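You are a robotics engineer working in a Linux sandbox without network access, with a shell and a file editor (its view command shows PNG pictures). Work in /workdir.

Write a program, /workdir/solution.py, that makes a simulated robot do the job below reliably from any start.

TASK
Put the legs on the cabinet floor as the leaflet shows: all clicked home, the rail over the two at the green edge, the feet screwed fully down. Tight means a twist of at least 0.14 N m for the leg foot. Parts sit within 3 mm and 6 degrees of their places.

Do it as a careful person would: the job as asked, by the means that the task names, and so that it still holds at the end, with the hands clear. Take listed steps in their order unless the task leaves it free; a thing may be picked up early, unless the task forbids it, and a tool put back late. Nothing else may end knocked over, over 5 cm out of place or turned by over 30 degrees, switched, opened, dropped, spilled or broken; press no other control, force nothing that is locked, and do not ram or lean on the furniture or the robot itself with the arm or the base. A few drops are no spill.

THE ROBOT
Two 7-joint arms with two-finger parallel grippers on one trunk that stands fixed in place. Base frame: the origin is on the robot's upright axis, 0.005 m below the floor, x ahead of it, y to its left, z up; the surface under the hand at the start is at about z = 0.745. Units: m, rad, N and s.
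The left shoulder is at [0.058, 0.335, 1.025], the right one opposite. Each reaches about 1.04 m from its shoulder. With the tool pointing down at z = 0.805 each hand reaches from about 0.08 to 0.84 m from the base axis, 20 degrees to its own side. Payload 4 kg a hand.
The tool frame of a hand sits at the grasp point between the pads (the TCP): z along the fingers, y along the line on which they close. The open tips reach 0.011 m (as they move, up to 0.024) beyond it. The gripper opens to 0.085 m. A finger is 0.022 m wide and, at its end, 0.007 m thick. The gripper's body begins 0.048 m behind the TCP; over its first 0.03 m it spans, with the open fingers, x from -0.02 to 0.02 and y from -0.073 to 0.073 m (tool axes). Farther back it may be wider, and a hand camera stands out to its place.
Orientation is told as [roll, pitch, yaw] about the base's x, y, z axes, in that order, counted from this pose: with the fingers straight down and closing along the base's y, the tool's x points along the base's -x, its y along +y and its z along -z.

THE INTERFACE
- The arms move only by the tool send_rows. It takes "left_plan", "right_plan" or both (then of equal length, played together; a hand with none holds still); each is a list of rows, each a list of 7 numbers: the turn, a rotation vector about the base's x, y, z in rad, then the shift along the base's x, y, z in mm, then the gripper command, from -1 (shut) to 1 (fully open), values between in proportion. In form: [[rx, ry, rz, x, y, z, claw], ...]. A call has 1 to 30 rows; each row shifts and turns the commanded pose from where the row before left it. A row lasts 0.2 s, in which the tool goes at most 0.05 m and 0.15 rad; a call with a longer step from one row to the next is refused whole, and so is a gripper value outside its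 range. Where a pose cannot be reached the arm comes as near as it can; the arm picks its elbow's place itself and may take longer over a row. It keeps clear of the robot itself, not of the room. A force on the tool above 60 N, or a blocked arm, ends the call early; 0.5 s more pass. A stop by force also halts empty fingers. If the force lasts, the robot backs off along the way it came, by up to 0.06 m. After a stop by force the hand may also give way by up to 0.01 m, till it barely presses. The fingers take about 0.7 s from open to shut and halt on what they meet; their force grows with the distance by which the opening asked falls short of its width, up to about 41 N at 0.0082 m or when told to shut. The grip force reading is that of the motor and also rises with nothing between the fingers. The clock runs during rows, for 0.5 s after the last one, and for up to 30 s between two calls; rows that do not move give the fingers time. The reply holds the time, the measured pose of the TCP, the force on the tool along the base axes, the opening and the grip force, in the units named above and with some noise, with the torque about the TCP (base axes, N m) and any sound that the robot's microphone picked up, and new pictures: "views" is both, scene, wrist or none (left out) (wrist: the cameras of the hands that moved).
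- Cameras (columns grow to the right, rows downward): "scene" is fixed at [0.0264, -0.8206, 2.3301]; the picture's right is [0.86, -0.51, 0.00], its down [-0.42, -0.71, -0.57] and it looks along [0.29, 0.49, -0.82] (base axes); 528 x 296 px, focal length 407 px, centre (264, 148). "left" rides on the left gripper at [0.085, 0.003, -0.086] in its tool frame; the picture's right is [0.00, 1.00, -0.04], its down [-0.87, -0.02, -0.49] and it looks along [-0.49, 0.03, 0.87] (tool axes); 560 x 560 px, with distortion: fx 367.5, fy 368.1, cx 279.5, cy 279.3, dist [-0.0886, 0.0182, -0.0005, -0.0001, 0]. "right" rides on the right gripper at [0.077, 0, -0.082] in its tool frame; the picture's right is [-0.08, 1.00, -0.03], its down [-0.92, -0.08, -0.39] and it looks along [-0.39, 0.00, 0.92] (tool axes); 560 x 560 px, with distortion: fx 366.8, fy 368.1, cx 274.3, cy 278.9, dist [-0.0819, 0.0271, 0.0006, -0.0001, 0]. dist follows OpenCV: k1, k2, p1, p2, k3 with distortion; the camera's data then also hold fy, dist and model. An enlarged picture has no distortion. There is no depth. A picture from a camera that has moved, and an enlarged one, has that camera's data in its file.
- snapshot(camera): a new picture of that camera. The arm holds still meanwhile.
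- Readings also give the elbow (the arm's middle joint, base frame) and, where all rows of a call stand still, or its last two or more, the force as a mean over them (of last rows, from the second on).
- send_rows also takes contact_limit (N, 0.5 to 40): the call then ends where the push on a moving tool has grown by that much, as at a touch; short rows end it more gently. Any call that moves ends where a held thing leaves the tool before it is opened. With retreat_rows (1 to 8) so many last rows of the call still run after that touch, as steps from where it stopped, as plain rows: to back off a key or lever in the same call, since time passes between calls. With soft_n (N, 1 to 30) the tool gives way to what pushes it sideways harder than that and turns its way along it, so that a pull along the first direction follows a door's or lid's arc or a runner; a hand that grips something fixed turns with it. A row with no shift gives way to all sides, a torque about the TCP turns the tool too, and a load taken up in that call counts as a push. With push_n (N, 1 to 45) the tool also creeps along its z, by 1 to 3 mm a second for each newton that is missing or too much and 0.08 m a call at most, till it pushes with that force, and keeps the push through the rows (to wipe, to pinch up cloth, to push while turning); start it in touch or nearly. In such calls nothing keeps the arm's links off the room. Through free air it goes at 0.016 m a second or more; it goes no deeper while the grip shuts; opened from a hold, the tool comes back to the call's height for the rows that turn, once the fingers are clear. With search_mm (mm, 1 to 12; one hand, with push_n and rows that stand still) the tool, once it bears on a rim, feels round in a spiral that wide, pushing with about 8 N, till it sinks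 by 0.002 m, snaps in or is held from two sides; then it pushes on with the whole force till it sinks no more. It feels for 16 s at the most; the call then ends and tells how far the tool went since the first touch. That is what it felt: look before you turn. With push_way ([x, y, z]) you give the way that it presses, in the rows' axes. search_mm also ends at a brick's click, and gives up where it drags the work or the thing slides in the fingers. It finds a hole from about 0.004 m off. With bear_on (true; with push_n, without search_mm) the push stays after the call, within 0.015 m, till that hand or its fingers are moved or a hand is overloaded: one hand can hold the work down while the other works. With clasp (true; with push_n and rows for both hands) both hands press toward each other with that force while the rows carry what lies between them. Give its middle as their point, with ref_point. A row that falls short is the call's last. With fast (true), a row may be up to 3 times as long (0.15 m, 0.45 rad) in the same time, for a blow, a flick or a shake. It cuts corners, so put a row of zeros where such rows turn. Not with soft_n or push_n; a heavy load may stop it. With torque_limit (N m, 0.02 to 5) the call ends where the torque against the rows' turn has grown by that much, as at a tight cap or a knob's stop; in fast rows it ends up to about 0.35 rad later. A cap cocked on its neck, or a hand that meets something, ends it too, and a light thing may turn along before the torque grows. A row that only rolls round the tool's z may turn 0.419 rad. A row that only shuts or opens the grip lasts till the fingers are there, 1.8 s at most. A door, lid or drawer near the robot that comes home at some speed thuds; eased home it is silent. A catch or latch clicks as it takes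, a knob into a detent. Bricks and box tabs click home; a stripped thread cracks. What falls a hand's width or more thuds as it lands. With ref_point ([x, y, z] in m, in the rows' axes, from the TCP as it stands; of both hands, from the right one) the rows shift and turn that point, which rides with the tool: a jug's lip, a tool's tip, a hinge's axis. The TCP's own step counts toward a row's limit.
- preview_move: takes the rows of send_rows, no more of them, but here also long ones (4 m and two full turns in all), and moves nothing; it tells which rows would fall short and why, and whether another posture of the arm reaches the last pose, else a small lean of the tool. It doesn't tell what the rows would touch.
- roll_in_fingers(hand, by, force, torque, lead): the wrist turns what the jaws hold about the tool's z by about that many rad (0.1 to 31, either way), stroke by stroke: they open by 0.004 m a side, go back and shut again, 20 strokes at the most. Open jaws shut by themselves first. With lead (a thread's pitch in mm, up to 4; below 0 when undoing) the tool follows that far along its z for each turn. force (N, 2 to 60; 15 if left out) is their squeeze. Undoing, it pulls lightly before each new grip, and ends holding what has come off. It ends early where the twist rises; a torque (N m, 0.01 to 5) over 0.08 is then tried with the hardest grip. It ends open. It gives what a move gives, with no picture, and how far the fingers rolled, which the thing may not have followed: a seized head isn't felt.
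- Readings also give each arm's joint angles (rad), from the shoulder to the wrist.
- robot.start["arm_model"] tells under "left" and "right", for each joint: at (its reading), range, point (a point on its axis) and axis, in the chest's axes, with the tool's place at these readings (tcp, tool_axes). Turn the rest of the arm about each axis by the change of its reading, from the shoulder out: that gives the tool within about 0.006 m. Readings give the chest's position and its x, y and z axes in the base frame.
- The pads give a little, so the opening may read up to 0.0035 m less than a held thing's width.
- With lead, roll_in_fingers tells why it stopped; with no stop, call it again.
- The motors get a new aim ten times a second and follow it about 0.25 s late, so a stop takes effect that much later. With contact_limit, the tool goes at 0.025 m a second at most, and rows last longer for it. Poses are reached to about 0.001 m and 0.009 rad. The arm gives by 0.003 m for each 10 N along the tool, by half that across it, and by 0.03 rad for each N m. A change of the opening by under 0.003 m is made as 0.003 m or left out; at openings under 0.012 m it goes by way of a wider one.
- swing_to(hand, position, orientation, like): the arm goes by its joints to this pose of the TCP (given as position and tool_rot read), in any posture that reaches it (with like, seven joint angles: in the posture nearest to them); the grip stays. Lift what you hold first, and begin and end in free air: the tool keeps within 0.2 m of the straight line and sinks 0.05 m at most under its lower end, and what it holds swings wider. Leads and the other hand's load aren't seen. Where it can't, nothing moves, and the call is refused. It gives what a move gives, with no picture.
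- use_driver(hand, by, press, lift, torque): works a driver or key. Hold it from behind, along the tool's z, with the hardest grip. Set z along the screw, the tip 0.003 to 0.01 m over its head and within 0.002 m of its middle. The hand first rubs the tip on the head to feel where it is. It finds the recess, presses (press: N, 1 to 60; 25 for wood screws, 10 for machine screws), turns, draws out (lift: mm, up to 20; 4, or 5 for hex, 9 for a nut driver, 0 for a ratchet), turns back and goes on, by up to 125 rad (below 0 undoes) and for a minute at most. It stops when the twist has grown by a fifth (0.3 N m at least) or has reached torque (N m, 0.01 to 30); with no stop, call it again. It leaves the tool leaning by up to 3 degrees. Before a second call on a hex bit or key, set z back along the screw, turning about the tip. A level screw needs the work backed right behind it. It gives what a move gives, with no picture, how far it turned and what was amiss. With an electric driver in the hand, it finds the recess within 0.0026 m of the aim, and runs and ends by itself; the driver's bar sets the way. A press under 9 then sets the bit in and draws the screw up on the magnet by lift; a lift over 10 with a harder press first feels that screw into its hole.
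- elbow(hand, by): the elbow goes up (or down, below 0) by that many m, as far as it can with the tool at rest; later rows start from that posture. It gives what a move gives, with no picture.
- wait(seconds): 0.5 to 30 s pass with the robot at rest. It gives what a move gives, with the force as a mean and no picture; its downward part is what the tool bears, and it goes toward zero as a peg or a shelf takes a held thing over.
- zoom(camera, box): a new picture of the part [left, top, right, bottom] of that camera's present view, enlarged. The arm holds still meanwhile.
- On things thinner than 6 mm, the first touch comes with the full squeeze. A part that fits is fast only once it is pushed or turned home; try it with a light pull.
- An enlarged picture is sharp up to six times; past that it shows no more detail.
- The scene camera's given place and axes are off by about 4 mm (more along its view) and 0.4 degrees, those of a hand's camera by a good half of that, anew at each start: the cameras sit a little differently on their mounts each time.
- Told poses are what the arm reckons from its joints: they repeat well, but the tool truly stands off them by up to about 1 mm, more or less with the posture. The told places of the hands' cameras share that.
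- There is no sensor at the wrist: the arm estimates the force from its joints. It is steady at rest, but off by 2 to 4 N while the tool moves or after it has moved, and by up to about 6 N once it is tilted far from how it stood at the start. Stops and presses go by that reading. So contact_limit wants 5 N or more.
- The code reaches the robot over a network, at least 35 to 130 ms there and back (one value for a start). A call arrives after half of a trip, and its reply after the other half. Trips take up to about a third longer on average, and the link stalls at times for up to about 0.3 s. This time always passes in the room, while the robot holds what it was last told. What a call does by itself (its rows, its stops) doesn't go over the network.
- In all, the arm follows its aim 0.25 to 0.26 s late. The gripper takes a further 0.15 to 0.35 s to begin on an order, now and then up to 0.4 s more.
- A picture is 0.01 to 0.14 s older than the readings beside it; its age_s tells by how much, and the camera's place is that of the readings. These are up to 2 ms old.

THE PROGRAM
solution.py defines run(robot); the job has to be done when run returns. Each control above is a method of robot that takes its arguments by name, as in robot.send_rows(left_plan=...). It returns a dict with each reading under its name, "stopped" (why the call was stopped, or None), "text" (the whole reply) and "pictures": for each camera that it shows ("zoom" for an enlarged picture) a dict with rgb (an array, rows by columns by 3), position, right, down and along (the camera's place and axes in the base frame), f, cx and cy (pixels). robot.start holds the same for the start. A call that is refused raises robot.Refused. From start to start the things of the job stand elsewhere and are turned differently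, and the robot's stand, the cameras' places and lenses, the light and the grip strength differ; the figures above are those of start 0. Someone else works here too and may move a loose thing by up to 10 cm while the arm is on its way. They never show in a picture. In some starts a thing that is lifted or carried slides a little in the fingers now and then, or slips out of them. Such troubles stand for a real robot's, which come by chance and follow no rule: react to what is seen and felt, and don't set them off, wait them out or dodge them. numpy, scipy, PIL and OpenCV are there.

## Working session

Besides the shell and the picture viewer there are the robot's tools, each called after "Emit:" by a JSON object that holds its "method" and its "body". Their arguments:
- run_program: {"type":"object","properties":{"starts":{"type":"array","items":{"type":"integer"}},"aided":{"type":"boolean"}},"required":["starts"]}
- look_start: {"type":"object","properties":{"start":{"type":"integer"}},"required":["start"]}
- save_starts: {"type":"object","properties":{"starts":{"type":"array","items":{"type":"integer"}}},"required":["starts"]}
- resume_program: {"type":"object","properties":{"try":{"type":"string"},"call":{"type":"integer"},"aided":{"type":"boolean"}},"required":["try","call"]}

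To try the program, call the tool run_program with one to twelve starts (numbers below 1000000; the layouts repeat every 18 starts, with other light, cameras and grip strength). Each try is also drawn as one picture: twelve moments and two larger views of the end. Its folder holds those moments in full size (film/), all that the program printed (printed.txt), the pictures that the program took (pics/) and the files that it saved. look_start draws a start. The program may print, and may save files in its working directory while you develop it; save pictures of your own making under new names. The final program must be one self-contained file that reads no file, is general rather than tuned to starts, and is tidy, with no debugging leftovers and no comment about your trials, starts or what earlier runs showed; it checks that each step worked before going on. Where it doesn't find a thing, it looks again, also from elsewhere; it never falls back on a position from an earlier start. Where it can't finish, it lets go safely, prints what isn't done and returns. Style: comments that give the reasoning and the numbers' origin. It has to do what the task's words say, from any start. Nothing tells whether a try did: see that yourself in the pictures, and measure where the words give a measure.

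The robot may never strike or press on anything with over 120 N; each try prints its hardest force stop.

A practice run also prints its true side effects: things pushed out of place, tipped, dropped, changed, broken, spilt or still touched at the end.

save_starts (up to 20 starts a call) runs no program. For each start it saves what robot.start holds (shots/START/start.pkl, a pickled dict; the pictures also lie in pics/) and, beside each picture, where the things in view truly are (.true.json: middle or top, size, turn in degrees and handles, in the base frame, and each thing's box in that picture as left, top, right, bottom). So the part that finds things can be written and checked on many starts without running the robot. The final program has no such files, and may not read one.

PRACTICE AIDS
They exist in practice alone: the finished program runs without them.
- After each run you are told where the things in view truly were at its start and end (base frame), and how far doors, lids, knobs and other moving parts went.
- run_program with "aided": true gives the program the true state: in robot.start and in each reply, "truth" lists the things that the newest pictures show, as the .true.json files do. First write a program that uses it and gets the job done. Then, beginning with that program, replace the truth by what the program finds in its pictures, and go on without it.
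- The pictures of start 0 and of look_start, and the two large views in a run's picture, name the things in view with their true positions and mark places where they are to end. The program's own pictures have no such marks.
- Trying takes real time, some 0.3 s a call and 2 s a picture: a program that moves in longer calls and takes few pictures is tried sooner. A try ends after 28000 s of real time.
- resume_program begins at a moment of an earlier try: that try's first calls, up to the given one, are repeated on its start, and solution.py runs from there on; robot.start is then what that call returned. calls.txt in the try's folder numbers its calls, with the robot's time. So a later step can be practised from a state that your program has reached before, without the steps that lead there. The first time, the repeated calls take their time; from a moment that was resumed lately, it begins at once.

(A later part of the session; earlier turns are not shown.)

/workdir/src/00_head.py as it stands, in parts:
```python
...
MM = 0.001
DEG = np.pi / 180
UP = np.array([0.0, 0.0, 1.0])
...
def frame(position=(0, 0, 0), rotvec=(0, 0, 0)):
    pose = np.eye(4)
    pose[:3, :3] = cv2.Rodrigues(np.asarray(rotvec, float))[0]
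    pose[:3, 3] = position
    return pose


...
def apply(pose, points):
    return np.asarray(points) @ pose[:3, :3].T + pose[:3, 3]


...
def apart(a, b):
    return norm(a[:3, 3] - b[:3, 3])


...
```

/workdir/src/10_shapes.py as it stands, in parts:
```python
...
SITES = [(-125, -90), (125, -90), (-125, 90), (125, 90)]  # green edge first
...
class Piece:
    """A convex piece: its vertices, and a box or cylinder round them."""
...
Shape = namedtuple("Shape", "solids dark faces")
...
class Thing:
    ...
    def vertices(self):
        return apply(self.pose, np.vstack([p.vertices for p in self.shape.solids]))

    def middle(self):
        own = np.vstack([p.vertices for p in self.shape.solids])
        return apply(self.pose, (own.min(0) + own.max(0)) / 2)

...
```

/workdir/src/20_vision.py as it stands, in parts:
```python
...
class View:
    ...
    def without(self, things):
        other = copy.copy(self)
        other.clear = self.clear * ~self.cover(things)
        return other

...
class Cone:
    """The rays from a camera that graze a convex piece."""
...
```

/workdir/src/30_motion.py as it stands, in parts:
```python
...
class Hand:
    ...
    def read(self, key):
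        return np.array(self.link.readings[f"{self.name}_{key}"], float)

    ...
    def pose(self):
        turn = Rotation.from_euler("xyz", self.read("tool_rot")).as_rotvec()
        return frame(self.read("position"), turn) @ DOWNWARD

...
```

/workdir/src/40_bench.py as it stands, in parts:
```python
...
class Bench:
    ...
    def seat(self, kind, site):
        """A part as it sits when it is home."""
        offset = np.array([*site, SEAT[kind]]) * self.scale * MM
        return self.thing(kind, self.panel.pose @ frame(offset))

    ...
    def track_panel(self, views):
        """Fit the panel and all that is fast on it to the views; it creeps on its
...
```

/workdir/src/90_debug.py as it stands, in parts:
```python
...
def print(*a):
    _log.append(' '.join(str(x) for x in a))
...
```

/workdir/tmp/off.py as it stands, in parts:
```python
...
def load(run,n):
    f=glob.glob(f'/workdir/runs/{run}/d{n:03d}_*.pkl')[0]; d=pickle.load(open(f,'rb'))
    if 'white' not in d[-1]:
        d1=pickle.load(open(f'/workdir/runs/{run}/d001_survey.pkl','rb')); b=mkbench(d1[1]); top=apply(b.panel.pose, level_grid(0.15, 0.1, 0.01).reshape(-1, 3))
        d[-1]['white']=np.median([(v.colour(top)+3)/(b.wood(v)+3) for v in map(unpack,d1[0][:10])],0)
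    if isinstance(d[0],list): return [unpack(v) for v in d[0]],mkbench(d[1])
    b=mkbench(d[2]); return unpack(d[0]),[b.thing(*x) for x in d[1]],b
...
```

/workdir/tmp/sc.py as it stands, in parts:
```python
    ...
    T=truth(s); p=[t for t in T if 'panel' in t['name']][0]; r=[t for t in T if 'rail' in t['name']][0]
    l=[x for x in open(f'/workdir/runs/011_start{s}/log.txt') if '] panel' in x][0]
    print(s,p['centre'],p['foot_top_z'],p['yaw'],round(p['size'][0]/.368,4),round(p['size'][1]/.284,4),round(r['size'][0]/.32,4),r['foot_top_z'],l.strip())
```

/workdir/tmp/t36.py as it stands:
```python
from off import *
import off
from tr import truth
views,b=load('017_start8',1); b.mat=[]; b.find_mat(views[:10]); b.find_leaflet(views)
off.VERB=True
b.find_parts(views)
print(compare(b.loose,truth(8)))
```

View /workdir/runs/021_start31/film.png

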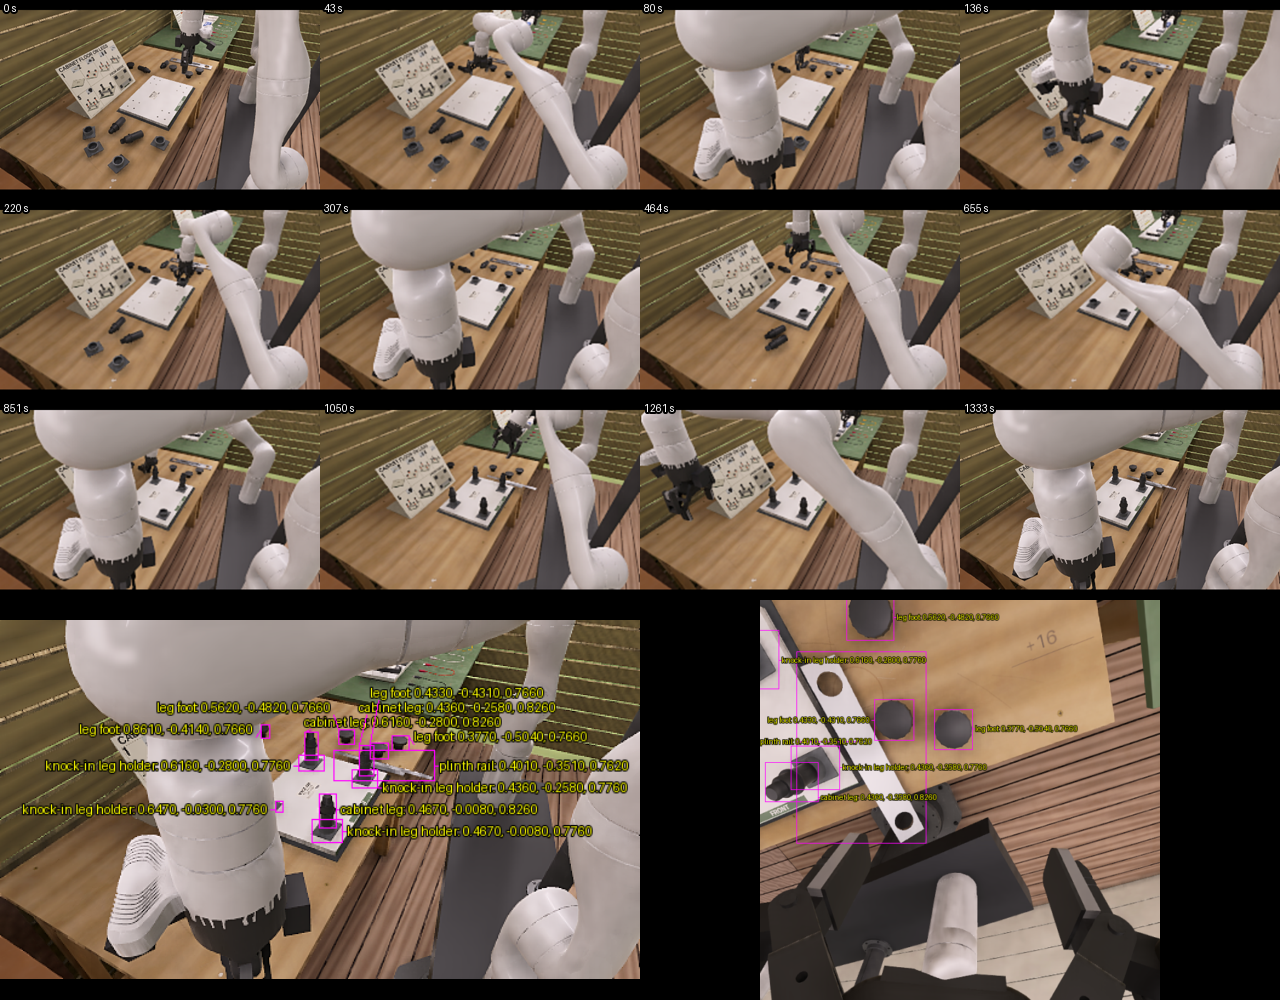

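```bash
cd /workdir && ./lg 021 37 190 | sed -n '124,141p'; sed -n '305,320p' runs/021_start37/calls.txt | cut -c1-260; ls runs/021_start37 | grep -v '^d0' | head; grep -l 'slipped' runs/*/log.txt | wc -l; for f in $(grep -l 'slipped' runs/*/log.txt); do awk -v f=$f '/PLAN/{p=$0} /DROPPED/{d=1} /Looking again.*slipped/{ if(!d) print f, substr(p,1,110), "|", substr(prev,1,70); d=0} {prev=$0}' $f; done | sed 's/runs\///; s/\/log.txt//'
```

```text
[302] PLAN 545.8 left leg [0.564 0.390 0.76 ] slant 60.0 to (-125, 90) cost -13.2
[306] look again leg 1.0 0.848 [-0.013 0.225 0. ] -0.034
[308] grasp [-0.580 -0.362 0.073]
[309] settle [0.580 0.362 -0.073] [-0.203 0.051 -0.194] [-0.019 -0.237 0.226] [-0.203 0.051 -0.08 ]
[310] gap 0.035 0.034 [0.7 0.8 1.2]
[311] STOPPED the held thing left the tool
Looking again, because the leg slipped out of the fingers.
[314] HEARD thud send_rows
[315] HEARD thud send_rows
[331] residual [0.702 0.263 1.342 ]
[342] residual [0.1 -1.7 1. ]
[349] residual [0.526 -1.042 -1.324]
[365] track panel [4. -0.1] -0.000 [0.897 0.897 0.897]
[365] height leg (-125, -90) 0.385 [-0. -0. 10.2] ERR [-358.7 -105.1 69. ] tilt 0.4/86
[365] height leg (125, -90) 0.349 [-0.2 0.1 11.4] ERR [-235.9 179.5 70.3] tilt 0.2/86
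[365] height leg (-125, 90) 0.287 [-0.2 -0.1 12.3] ERR [-168.4 -111.7 71.1] tilt 0.4/86
[365] height leg (125, 90) 0.319 [-0.4 0.6 10.8] ERR [-96.6 73.6 70.6] tilt 0.4/86
PARTS l[0.826 0.274 0.759]T86 l[0.694 -0.275 0.76 ]T85 l[0.745 -0.174 0.76 ]T85 r[0.564 -0.431 0.749]T0 f[0.433 0.377 0.756]T0 f[0.405 0.472 0.756]T0 f[0.528 -0.233 0.756]T0 f[0.574 -0.324 0
305 581.2 s send_rows
306 581.3 s snapshot
307 582.5 s send_rows
308 586.1 s send_rows
309 586.9 s send_rows
310 588.3 s send_rows
311 591.5 s send_rows
312 592.8 s send_rows
313 594.1 s send_rows
314 595.9 s send_rows
315 600.0 s send_rows
316 601.2 s swing_to
317 607.4 s send_rows
318 607.5 s snapshot
319 610.3 s send_rows
320 610.4 s snapshot
calls.txt
end.pkl
film
film.png
log.txt
pics
printed.txt
solution.py
19
012_start0 [450] PLAN 789.0 right leg [0.5212 0.1475 0.7837] slant -60.0 to (125, -90) cost -8.3 | [458] STOPPED stopped in row 4 (right hand): the held thing left the t
017_start6 [88] PLAN 151.5 right holder [0.4187 0.3027 0.756 ] slant 7.5 to (125, 90) cost -16.2 | [96] STOPPED stopped in row 13 (right hand): the held thing left the t
018_start18 [237] PLAN 399.9 left leg [ 0.7126 -0.0684  0.7962] slant 15.0 to (-125, 90) cost -17.1 | [244] STOPPED stopped in row 11 (left hand): the held thing left the t
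021_start31 [235] PLAN 415.8 left leg [0.6259 0.1432 0.7701] slant 52.5 to (125, 90) cost -13.9 | [244] STOPPED stopped in row 11 (left hand): the held thing left the t
021_start35 [108] PLAN 214.6 left holder [ 0.4385 -0.3066  0.7552] slant 7.5 to (-125, 90) cost -15.6 | [117] STOPPED stopped in row 13 (left hand): the held thing left the t
021_start37 [302] PLAN 545.8 left leg [0.5649 0.3908 0.76  ] slant 60.0 to (-125, 90) cost -13.2 | [311] STOPPED stopped in row 13 (left hand): the held thing left the t
```

```bash
cd /workdir && for x in "33 fell.short" "34 stands.5" "35 stands.4" "36 no.longer"; do set -- $x; echo "== $1"; ./lg 021 $1 170 | grep -B16 -m1 "$2" | awk '/PLAN|FINISH/{b=""} {b=b"\n"$0} END{print b}'; done
```

```text
== 33

[615] PLAN 1385.7 right foot [0.669 -0.401 0.752] slant -120.0 to [0.607 -0.334 0.761] cost 10.8
[618] residual [-0.160 -0.904 1.209 ]
[620] look again foot 1.0 0.963 [-0.110 -0.122 0. ] -0.151
[622] grasp [-0.094 -0.093 0.562]
[623] settle [0.094 0.093 -0.562] [0.153 0.016 -0.102] [-0.005 0.493 -0.662] [0.153 0.016 -0.102]
[624] gap 0.030 0.030 [-1. 0.6 -0.7]
[625] residual [1.357 0.107 -0.758]
[627] in hand foot 0.81 (-2.4 0.1 3.1 -0.0 8.6 -0.3) firm 0.68 slid 0.67 (-0.8 0.2 3.6 -0.1 4.3 -0.3) ERR [-2.7 0.8 -0.8] tilt 98.1/88
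[628] residual [-1. -0. 19.8]
Looking again, because the right arm fell short.
== 34

[199] track panel [-0.3 -2.8] 0.109 [0.892 0.892 0.892]
[201] settle [-0.338 0.282 0.373] [-0.134 0.069 0.170] [-0.138 0.382 -0.026] [-0.134 0.069 0.170]
[202] lower True 10.1 [0.038 0.017] [-1.2 1.2 2. ] []
[202] short 10.1
[203] push 30 {'soft_n': 3} [0.486 -0.170 0.805] [-5.3 5.1 26.9] []
[204] ease 1 True [0.486 -0.170 0.805] [-1.1 -0.2 1.2] []
[204] short 9.6
[205] HEARD snap send_rows
[205] STOPPED it sank and bears again, or is held from two sides
[205] push 30 {'search_mm': 5} it sank and bears again, or is held from two sides [0.485 -0.165 0.795] [-0.5 -0.2 2.8] ['snap']
[206] ease 1 True [0.485 -0.165 0.795] [-0.8 -0.4 2.4] ['snap']
[206] short -0.334
[207] push 45 {'soft_n': 3} [0.485 -0.165 0.795] [-5.9 6.3 39.4] ['snap']
[208] ease 1 True [0.485 -0.165 0.795] [-1.9 2. 4.3] ['snap']
[213] track panel [0.4 -2.9] 0.062 [0.944 0.944 0.944]
[213] height holder (125, -90) 0.629 [0.7 1.2 4.8] ERR [0.3 -5.2 5.4] tilt 0.6/0
Looking again, because the holder stands 5 mm over its seat.
== 35

[265] track panel [-1.2 -2.5] 0.164 [0.889 0.834 0.834]
[267] settle [0.123 -0.366 0.754] [-0.137 -0.287 0.202] [0.023 -0.566 0.554] [-0.118 -0.399 0.187]
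[268] lower True 9.4 [-0.423 -0.933] [1.5 0.4 -1.1] []
[268] short 9.4
[269] push 30 {'soft_n': 3} [0.493 -0.172 0.795] [-3. 3.1 25.6] []
[270] ease 1 True [0.493 -0.172 0.795] [1.3 0.4 -0.9] []
[270] short 7.9
[271] STOPPED it sank and bears again, or is held from two sides
[271] push 30 {'search_mm': 5} it sank and bears again, or is held from two sides [0.493 -0.168 0.785] [2.1 -1.3 -0.3] []
[272] ease 1 True [0.493 -0.168 0.785] [1.1 -0.8 -1.6] []
[272] short -1.9
[273] HEARD snap send_rows
[273] push 45 {'soft_n': 3} [0.493 -0.167 0.784] [-5.2 7.2 35.5] ['snap']
[274] ease 1 True [0.493 -0.167 0.784] [1.4 -0.2 0.4] ['snap']
[279] track panel [-0.2 -2.5] 0.098 [0.914 0.884 0.884]
[279] height holder (125, -90) 0.679 [0.8 1.7 4.2] ERR [0.5 -2.7 3.7] tilt 0.7/1
Looking again, because the holder stands 4 mm over its seat.
== 36

[176] PLAN 335.1 left holder [0.474 0.431 0.761] slant -7.5 to (-125, -90) cost -14.7
[178] look again holder 0.215 0.108 [8.5 20.1 0. ] 6.1
Looking again, because the holder is no longer where it was.
```

```bash
cd /workdir && for x in "34 no.foot.is" "35 no.rail.can" "36 no.foot.can"; do set -- $x; echo "== $1"; grep -e PARTS -e views -e Looking -e DROPPED -e PLAN runs/021_start$1/log.txt | grep -B6 -A4 "$2" | sed -E 's/  +/ /g; s/\[ /[/g' | cut -c1-230; done
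```

```text
== 34
Looking again, because the rail slipped out of the fingers.
 views 061_survey
PARTS r[0.565 -0.325 0.794]T0 f[0.722 -0.34 0.764]T0 f[0.377 0.394 0.764]T0 placed set()
[556] PLAN 1006.8 right rail [0.5648 -0.3248 0.794 ] slant 0.0 to (0, -90) cost -11.4
[576] PLAN 1072.8 right foot [0.7224 -0.3402 0.764 ] slant 0.0 to (125, 90) cost -16.0
[604] PLAN 1205.0 left foot [0.3769 0.3943 0.764 ] slant -15.0 to (-125, 90) cost -15.0
Looking again, because no foot is to be seen.
 views 076_survey
PARTS f[0.573 -0.32 0.764]T0 f[0.654 -0.27 0.764]T0 placed set()
[686] PLAN 1423.5 right foot [0.5733 -0.32 0.764 ] slant 0.0 to (125, -90) cost -13.5
DROPPED foot [0.56 -0.29 0.9 ]
== 35
[479] PLAN 918.1 left leg [0.5607 -0.0263 0.7784] slant -52.5 to (-125, -90) cost -10.3
[508] PLAN 961.9 right rail [0.61 -0.5297 0.7484] slant 0.0 to (0, -90) cost -12.0
DROPPED rail [0.55 -0.26 0.94]
Looking again, because the rail slipped out of the fingers.
 views 061_survey
PARTS r[0.538 -0.315 0.748]T0 f[0.622 0.368 0.755]T0 f[0.565 0.21 0.755]T0 f[0.568 -0.402 0.755]T0 f[0.533 -0.257 0.761]T66 placed set()
Looking again, because no rail can be taken.
 views 063_survey
PARTS r[0.538 -0.315 0.748]T0 f[0.622 0.368 0.755]T0 f[0.569 -0.402 0.755]T0 f[0.565 0.21 0.755]T0 f[0.533 -0.257 0.761]T66 placed set()
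Looking again, because no rail can be taken.
 views 065_survey
PARTS r[0.538 -0.315 0.748]T0 f[0.622 0.368 0.755]T0 f[0.569 -0.402 0.755]T0 f[0.565 0.211 0.755]T0 f[0.533 -0.257 0.761]T66 placed set()
[675] PLAN 1267.8 right rail [0.538 -0.3149 0.7484] slant 7.5 to (0, -90) cost -9.6
[696] PLAN 1337.7 right foot [0.5686 -0.4022 0.7552] slant 0.0 to (125, 90) cost -16.5
== 36
DROPPED foot [0.45 0.27 0.94]
Looking again, because the foot slipped out of the fingers.
 views 070_survey
PARTS f[0.559 -0.203 0.762]T0 f[0.365 0.442 0.762]T0 f[0.572 0.198 0.759]T6 placed set()
[609] PLAN 1182.7 left foot [0.5593 -0.2031 0.7616] slant 7.5 to (-125, -90) cost -14.6
[640] PLAN 1363.2 left foot [0.3651 0.4419 0.7616] slant -15.0 to (125, 90) cost -13.8
Looking again, because no foot can be taken.
 views 084_survey
PARTS f[0.572 0.2 0.781]T178 placed set()
[718] PLAN 1591.3 right foot [0.5717 0.1997 0.7813] slant 150.0 to [0.4895 -0.2161 0.7716] cost 12.1
 views 088_survey
```

```bash
cd /workdir && cat tmp/show.py; grep -e 'track panel' -e 'pic ' -e views -e PLAN runs/021_start34/log.txt | sed -E 's/  +/ /g' | awk '/PLAN/{printf "\n"} {printf "%s |", substr($0,1,62)}' | head -7; echo; grep -e 'track panel' -e 'pic ' -e views -e PLAN runs/021_start35/log.txt | sed -E 's/  +/ /g' | awk '/PLAN/{printf "\n"} {printf "%s |", substr($0,1,62)}' | head -8
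```

```text
exec(open('/workdir/tmp/off.py').read())
ims=[]
for a in sys.argv[1:]:
    r,ns=a.split(':')
    for n in ns.split(','):
        v,T,b=load(r,int(n)); ims.append(full(v,T+holes_of(b),500))
mosaic(ims,min(len(ims),3))
 views 001_survey | pic 002_height | pic 003_height | pic 004_height | pic 005_height |
[85] PLAN 153.8 right holder [ 0.4456 -0.299 0.764 ] slant -7. | pic 006_again | views 007_survey |[147] track panel [-0.1409 0.0842] 1.0029 [0.9897 0.9897 0.989 | pic 008_height | pic 009_height | pic 010_height | pic 011_height |
[147] PLAN 277.3 right holder [ 0.4636 -0.2803 0.764 ] slant - | pic 012_again | pic 013_load | pic 014_site |[156] track panel [0.3829 0.1141] 0.0195 [0.9451 0.8727 0.8788 |[168] track panel [-0.2129 -0.013 ] -0.0227 [1. 1. 1.] | pic 015_height |
[168] PLAN 335.8 left holder [0.5835 0.2704 0.764 ] slant 0.0  | pic 016_again | pic 017_load | pic 018_site |[178] track panel [1.7 0.1] 0.0328 [0.8971 0.9044 0.8897] |[190] track panel [-1.4616 -0.0889] -0.0839 [1. 1. 0.8923] | pic 019_height |
[190] PLAN 369.1 left holder [0.4633 0.4865 0.764 ] slant -7.5 | pic 020_again | pic 021_load | pic 022_site |[199] track panel [-0.3 -2.8] 0.1094 [0.8927 0.8927 0.8927] |[213] track panel [ 0.4 -2.9] 0.0622 [0.9447 0.9447 0.9447] | pic 023_height | views 024_survey |[265] track panel [4. 1.5] -0.1221 [0.937 0.9372 0.9371] | pic 025_height | pic 026_height |[268] track panel [-0.5184 -0.1263] 0.0881 [1. 1. 0.9949] | pic 027_height |[281] track panel [-0.2963 -0.1368] 0.0824 [0.992 0.9719 0.971 | pic 028_height |
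[281] PLAN 538.2 right holder [0.4177 0.2754 0.764 ] slant 7.5 | pic 029_again | pic 030_load | pic 031_site |[289] track panel [ 0.2822 -0.1369] -0.1925 [0.9919 1. 1. ] |[301] track panel [-0.3 1.5] 0.0586 [0.9795 0.9795 0.9795] | pic 032_height |
[301] PLAN 566.2 left leg [0.7158 0.2386 0.7676] slant 45.0 to | pic 033_again | views 034_survey |[366] track panel [0.4 2.5] 0.0176 [0.901 0.901 0.901] | pic 035_height | pic 036_height | pic 037_height | pic 038_height |

 views 001_survey | pic 002_height | pic 003_height | pic 004_height | pic 005_height |
[88] PLAN 155.4 right holder [ 0.7076 -0.3561 0.7552] slant 0. | pic 006_again | pic 007_load | pic 008_site |[96] track panel [ 0.1295 -0.3213] -0.0161 [0.9912 0.9912 0.99 |[108] track panel [-0.243 0.1152] 0.0593 [0.9859 0.9859 0.9673 | pic 009_height |
[108] PLAN 214.6 left holder [ 0.4385 -0.3066 0.7552] slant 7. | pic 010_again | views 011_survey |[171] track panel [0.4 4.3] -0.043 [0.9389 0.9391 0.9392] | pic 012_height | pic 013_height | pic 014_height |
[171] PLAN 316.2 left holder [ 0.6021 -0.0687 0.7749] slant 0. | pic 015_again | views 016_survey |[234] track panel [0. 3.9] 0.0043 [0.9447 0.9448 0.9448] | pic 017_height | pic 018_height | pic 019_height |
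[234] PLAN 442.9 left holder [ 0.595 -0.0652 0.7749] slant 0.0 | pic 020_again | pic 021_load | pic 022_site |[245] track panel [-0.1832 0.4641] 0.02 [0.9797 0.9797 0.9797] |[257] track panel [ 0.185 -0.1372] -0.0071 [1. 1. 1.] | pic 023_height |
[257] PLAN 507.4 left holder [0.5233 0.3048 0.7552] slant -7.5 | pic 024_again | pic 025_load | pic 026_site |[265] track panel [-1.2 -2.5] 0.1647 [0.8896 0.8344 0.8344] |[279] track panel [-0.2 -2.5] 0.0982 [0.9143 0.8848 0.8848] | pic 027_height | views 028_survey |[330] track panel [1.4 4.8] 0.7404 [0.9246 0.9243 0.9245] | pic 029_height | pic 030_height |[332] track panel [ 0.2479 -0.6437] -0.2691 [0.9852 0.9852 0.9 | pic 031_height |[345] track panel [-0.0827 -0.0521] -0.0677 [0.9632 0.9596 0.9 | pic 032_height |
[345] PLAN 675.1 left holder [0.4874 0.4136 0.7552] slant -7.5 | pic 033_again | pic 034_load | pic 035_site |[355] track panel [0.2507 0.9499] 0.2306 [0.8981 0.9167 0.9167 |[369] track panel [-0.8093 -0.0247] 0.0038 [0.9596 0.9375 0.94 | pic 036_height |
[369] PLAN 711.9 right leg [ 0.8441 -0.3002 0.7923] slant -22. | pic 037_again | pic 038_load | pic 039_site |[381] track panel [-0.3655 -0.0875] 0.0114 [0.8726 0.8707 0.87 |[389] track panel [0.6043 0.1876] -0.0622 [0.9102 0.9118 0.910 | pic 040_height |[400] track panel [-0.2656 -0.2656] 0.0414 [0.9177 0.9192 0.91 | pic 041_height |
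```

```bash
cd /workdir/tmp && python3 show.py 021_start34:22,23,27 021_start35:26,27,31
```

```text
(no output)
```

View /workdir/tmp/a.png

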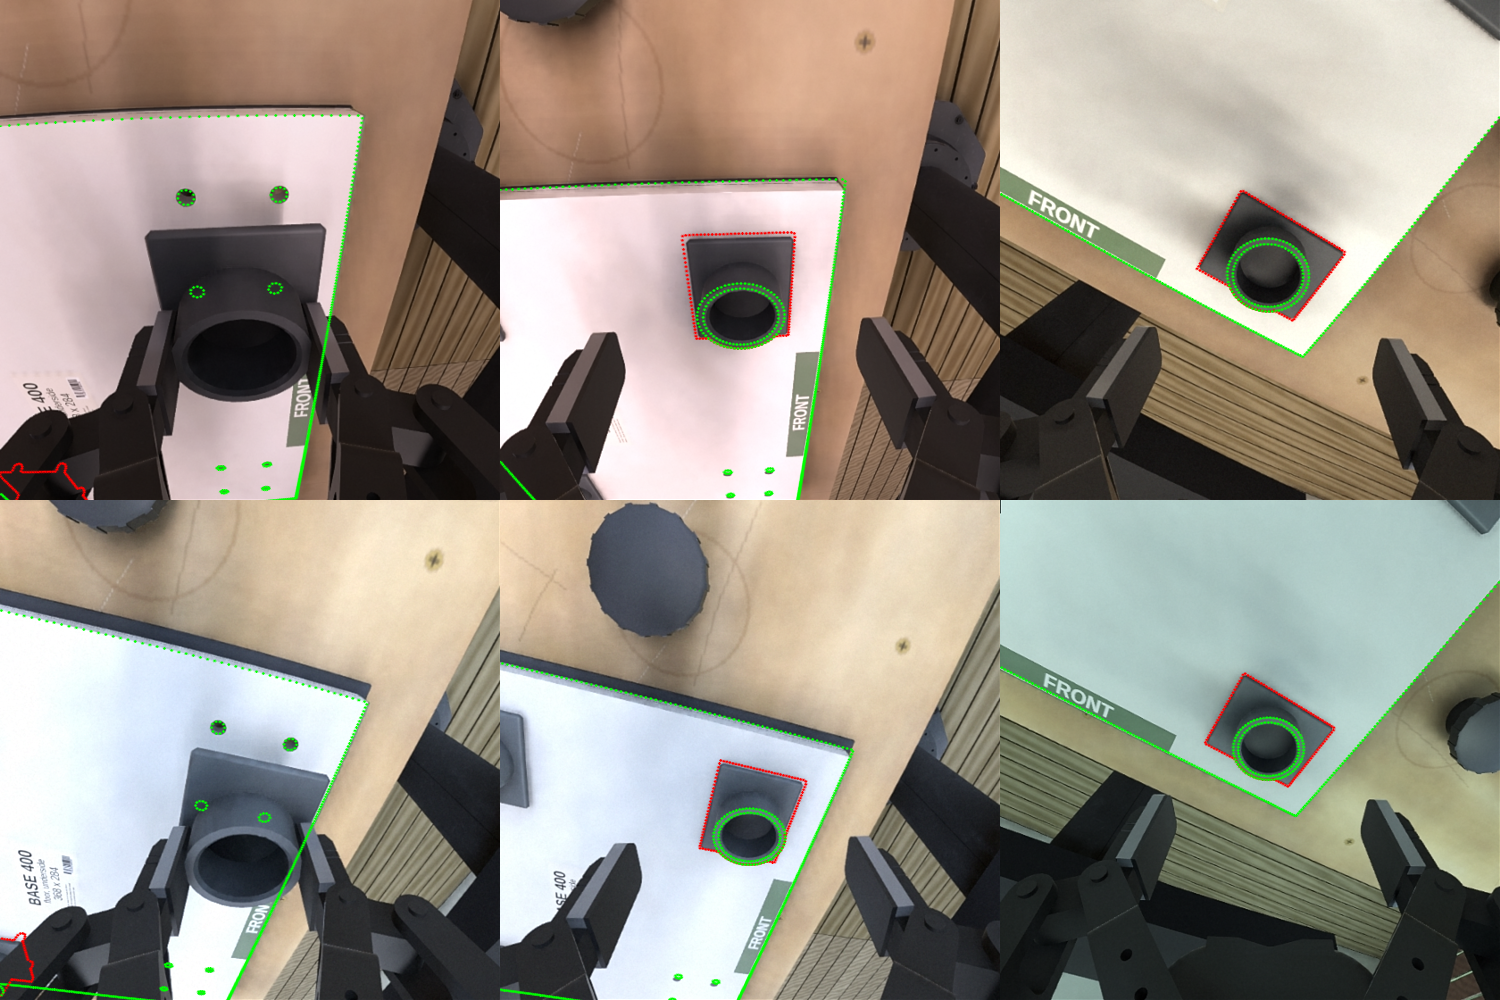

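```bash
cd /workdir/tmp && cat > t37.py <<'E'
from off import *
import os,re
runs=sorted(glob.glob('/workdir/runs/02[01]_start*')+glob.glob('/workdir/runs/018_start*'))[int(sys.argv[1])::2]
res=[]; rng=np.random.default_rng(1)
for r in runs:
    run=os.path.basename(r); log=open(r+'/log.txt').read().splitlines()
    ns=[int(re.search(r'pic (\d+)',l).group(1)) for i,l in enumerate(log) if '_site' in l or '_height' in l and 'track panel' in log[i-2] and 'views' not in log[i-3]]
    for n in ns[:8]+ns[8::3]:
        v,T,b=load(run,n)
        P=[t for t in b.truth if 'panel' in t['name']]
        if not P: continue
        if T[0].kind=='panel': v=v.without([load(run,n-1)[1][0]])
        site=min(SITES,key=lambda s:apart(b.seat('holder',s).pose,v.tool))
        H=[t for t in b.truth if 'holder' in t['name'] and norm(b.seat('holder',site).middle()-t['centre'])<0.012]
        if H: true=np.array(H[0]['centre'][:2])
        else:
            c=[apply(frame(P[0]['centre'],UP*P[0]['yaw']*DEG),np.append(s,0)*b.scale*MM)[:2] for s in SITES]
            true=min(c,key=lambda c:norm(c-b.seat('holder',site).middle()[:2]))
        p0=b.panel.pose.copy(); p0[:2,3]+=true-b.seat('holder',site).middle()[:2]
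        a=rng.random()*6.28; row=[]
        sh=b.shapes['panel']; bx=sh.solids[0]; top=Piece(bx.vertices[bx.vertices[:,2]==0])
        for faces in ([top],[bx]):
            b.panel.shape=Shape([bx],[],faces)
            for d in (0,3):
                b.panel.pose=frame((d*MM*np.cos(a),d*MM*np.sin(a),0))@p0
                try: b.track_panel([v]); row.append(norm(b.seat('holder',site).middle()[:2]-true)/MM)
                except Mishap: row.append(99)
        res.append((run,n,T[0].kind,bool(H),row))
pickle.dump(res,open(f'r37_{sys.argv[1]}.pkl','wb'))
E
(python3 t37.py 0 & python3 t37.py 1; wait); cat > t37b.py <<'E'
import pickle,numpy as np
np.set_printoptions(precision=2,suppress=True)
R=pickle.load(open('r37_0.pkl','rb'))+pickle.load(open('r37_1.pkl','rb'))
for k,h in (('panel',0),('panel',1),('holder',1),('leg',1),('foot',1)):
    E=np.array([r[4] for r in R if r[2]==k and r[3]==h])
    if len(E): print(k,h,len(E),'med',np.median(E,0),'p90',np.percentile(E,90,axis=0),'max',E.max(0))
print([(r[0],r[1],np.round(r[4],1).tolist()) for r in R if max(r[4])>2.2][:20])
E
python3 t37b.py
```

```text
panel 0 112 med [1.11 1.11 1.04 1.06] p90 [1.98 2.07 1.9  2.01] max [3.1  4.83 2.94 3.22]
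panel 1 109 med [0.85 0.85 0.85 0.86] p90 [1.99 2.   1.85 1.99] max [3.28 3.26 3.31 3.3 ]
holder 1 114 med [0.81 0.91 0.83 0.9 ] p90 [1.67 2.02 1.57 2.27] max [5.67 5.62 2.95 6.4 ]
leg 1 29 med [0.78 0.8  0.83 0.89] p90 [1.66 1.76 1.66 1.75] max [2.05 2.06 1.91 3.38]
foot 1 100 med [0.84 0.83 0.9  0.9 ] p90 [1.4  1.43 1.6  1.64] max [2.11 2.13 2.52 3.22]
[('018_start10', 9, [1.2, 1.2, 1.3, 6.4]), ('018_start10', 44, [2.5, 2.4, 2.5, 2.4]), ('018_start15', 5, [1.2, 1.2, 0.9, 6.1]), ('018_start15', 10, [1.3, 1.3, 2.9, 2.9]), ('018_start17', 5, [1.2, 1.2, 2.9, 3.0]), ('018_start19', 9, [0.3, 2.2, 0.3, 0.3]), ('018_start21', 35, [2.1, 2.1, 1.6, 2.6]), ('020_start22', 8, [1.6, 1.6, 1.6, 3.0]), ('020_start22', 25, [2.3, 2.3, 0.8, 0.8]), ('020_start22', 66, [1.1, 1.1, 1.1, 3.2]), ('020_start24', 31, [2.5, 2.5, 0.8, 0.8]), ('020_start28', 18, [2.5, 2.5, 1.1, 1.0]), ('021_start30', 22, [0.5, 3.1, 0.5, 0.5]), ('021_start32', 13, [0.6, 0.6, 0.8, 4.9]), ('021_start32', 20, [2.2, 2.3, 2.2, 2.3]), ('021_start36', 31, [3.1, 3.1, 1.4, 1.4]), ('021_start36', 32, [3.4, 3.4, 0.5, 0.5]), ('021_start36', 78, [1.9, 1.9, 2.5, 2.5]), ('018_start11', 4, [0.3, 0.3, 0.4, 2.9]), ('018_start11', 16, [1.1, 3.5, 1.1, 1.1])]
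```

```bash
cd /workdir/tmp && python3 - <<'E'
s=open('t37.py').read()
s=s.replace("res=[];","""import off
CAP=[1e9]; _p=Cone.points
def pts(self,spacing):
    L=norm(self.sides,axis=1).sum()
    return _p(self,max(spacing,L/CAP[0]) if spacing<0.003 else spacing)
Cone.points=pts
res=[];""")
s=s.replace("for faces in ([top],[bx]):","for faces,CAP[0] in (([top,bx],1e9),([top,bx],120),([bx],120),([top],120)):")
s=s.replace("ns[:8]+ns[8::3]","ns[:8]+ns[8::5]")
open('t38.py','w').write(s)
E
(python3 t38.py 0 & python3 t38.py 1; wait); cat > t37b.py <<'E'
import pickle,numpy as np
np.set_printoptions(precision=2,suppress=True,linewidth=200)
R=pickle.load(open('r37_0.pkl','rb'))+pickle.load(open('r37_1.pkl','rb'))
for k,h in (('panel',0),('panel',1),('holder',1),('leg',1),('foot',1)):
    E=np.array([r[4] for r in R if r[2]==k and r[3]==h])
    if len(E): print(k,h,len(E),'\n  med',np.median(E,0),'p90',np.percentile(E,90,axis=0),'\n  max',E.max(0),'n>2.5',(E>2.5).sum(0))
E
python3 t37b.py
```

```text
panel 0 112 
  med [1.1  1.09 1.01 1.03 1.   1.02 1.01 1.  ] p90 [1.76 1.72 1.72 1.77 1.66 1.93 1.78 1.85] 
  max [ 2.28  2.28  2.07  2.07 99.   99.   99.   99.  ] n>2.5 [0 0 0 0 2 5 1 4]
panel 1 45 
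  med [0.88 0.89 0.79 0.81 0.8  0.82 0.77 0.8 ] p90 [1.88 1.97 1.69 1.89 1.66 1.88 1.66 1.88] 
  max [2.94 2.91 2.92 3.   2.9  3.   2.92 3.03] n>2.5 [1 1 1 1 1 1 1 1]
holder 1 114 
  med [0.8  0.84 0.8  0.81 0.81 0.86 0.83 0.82] p90 [1.51 1.64 1.45 1.47 1.6  2.23 1.71 1.86] 
  max [2.06 4.87 2.22 2.24 2.87 6.35 4.25 4.36] n>2.5 [ 0  4  0  0  1 10  3  4]
leg 1 43 
  med [0.96 0.96 0.78 0.79 0.79 0.78 0.79 0.78] p90 [1.48 1.46 1.4  1.39 1.38 1.37 1.38 1.36] 
  max [1.86 1.85 1.47 1.48 1.57 1.57 1.52 1.53] n>2.5 [0 0 0 0 0 0 0 0]
foot 1 57 
  med [0.75 0.76 0.69 0.68 0.71 0.71 0.67 0.67] p90 [1.54 1.54 1.43 1.44 1.42 1.43 1.39 1.41] 
  max [2.14 2.14 2.09 2.09 2.06 2.05 2.06 2.05] n>2.5 [0 0 0 0 0 0 0 0]
```

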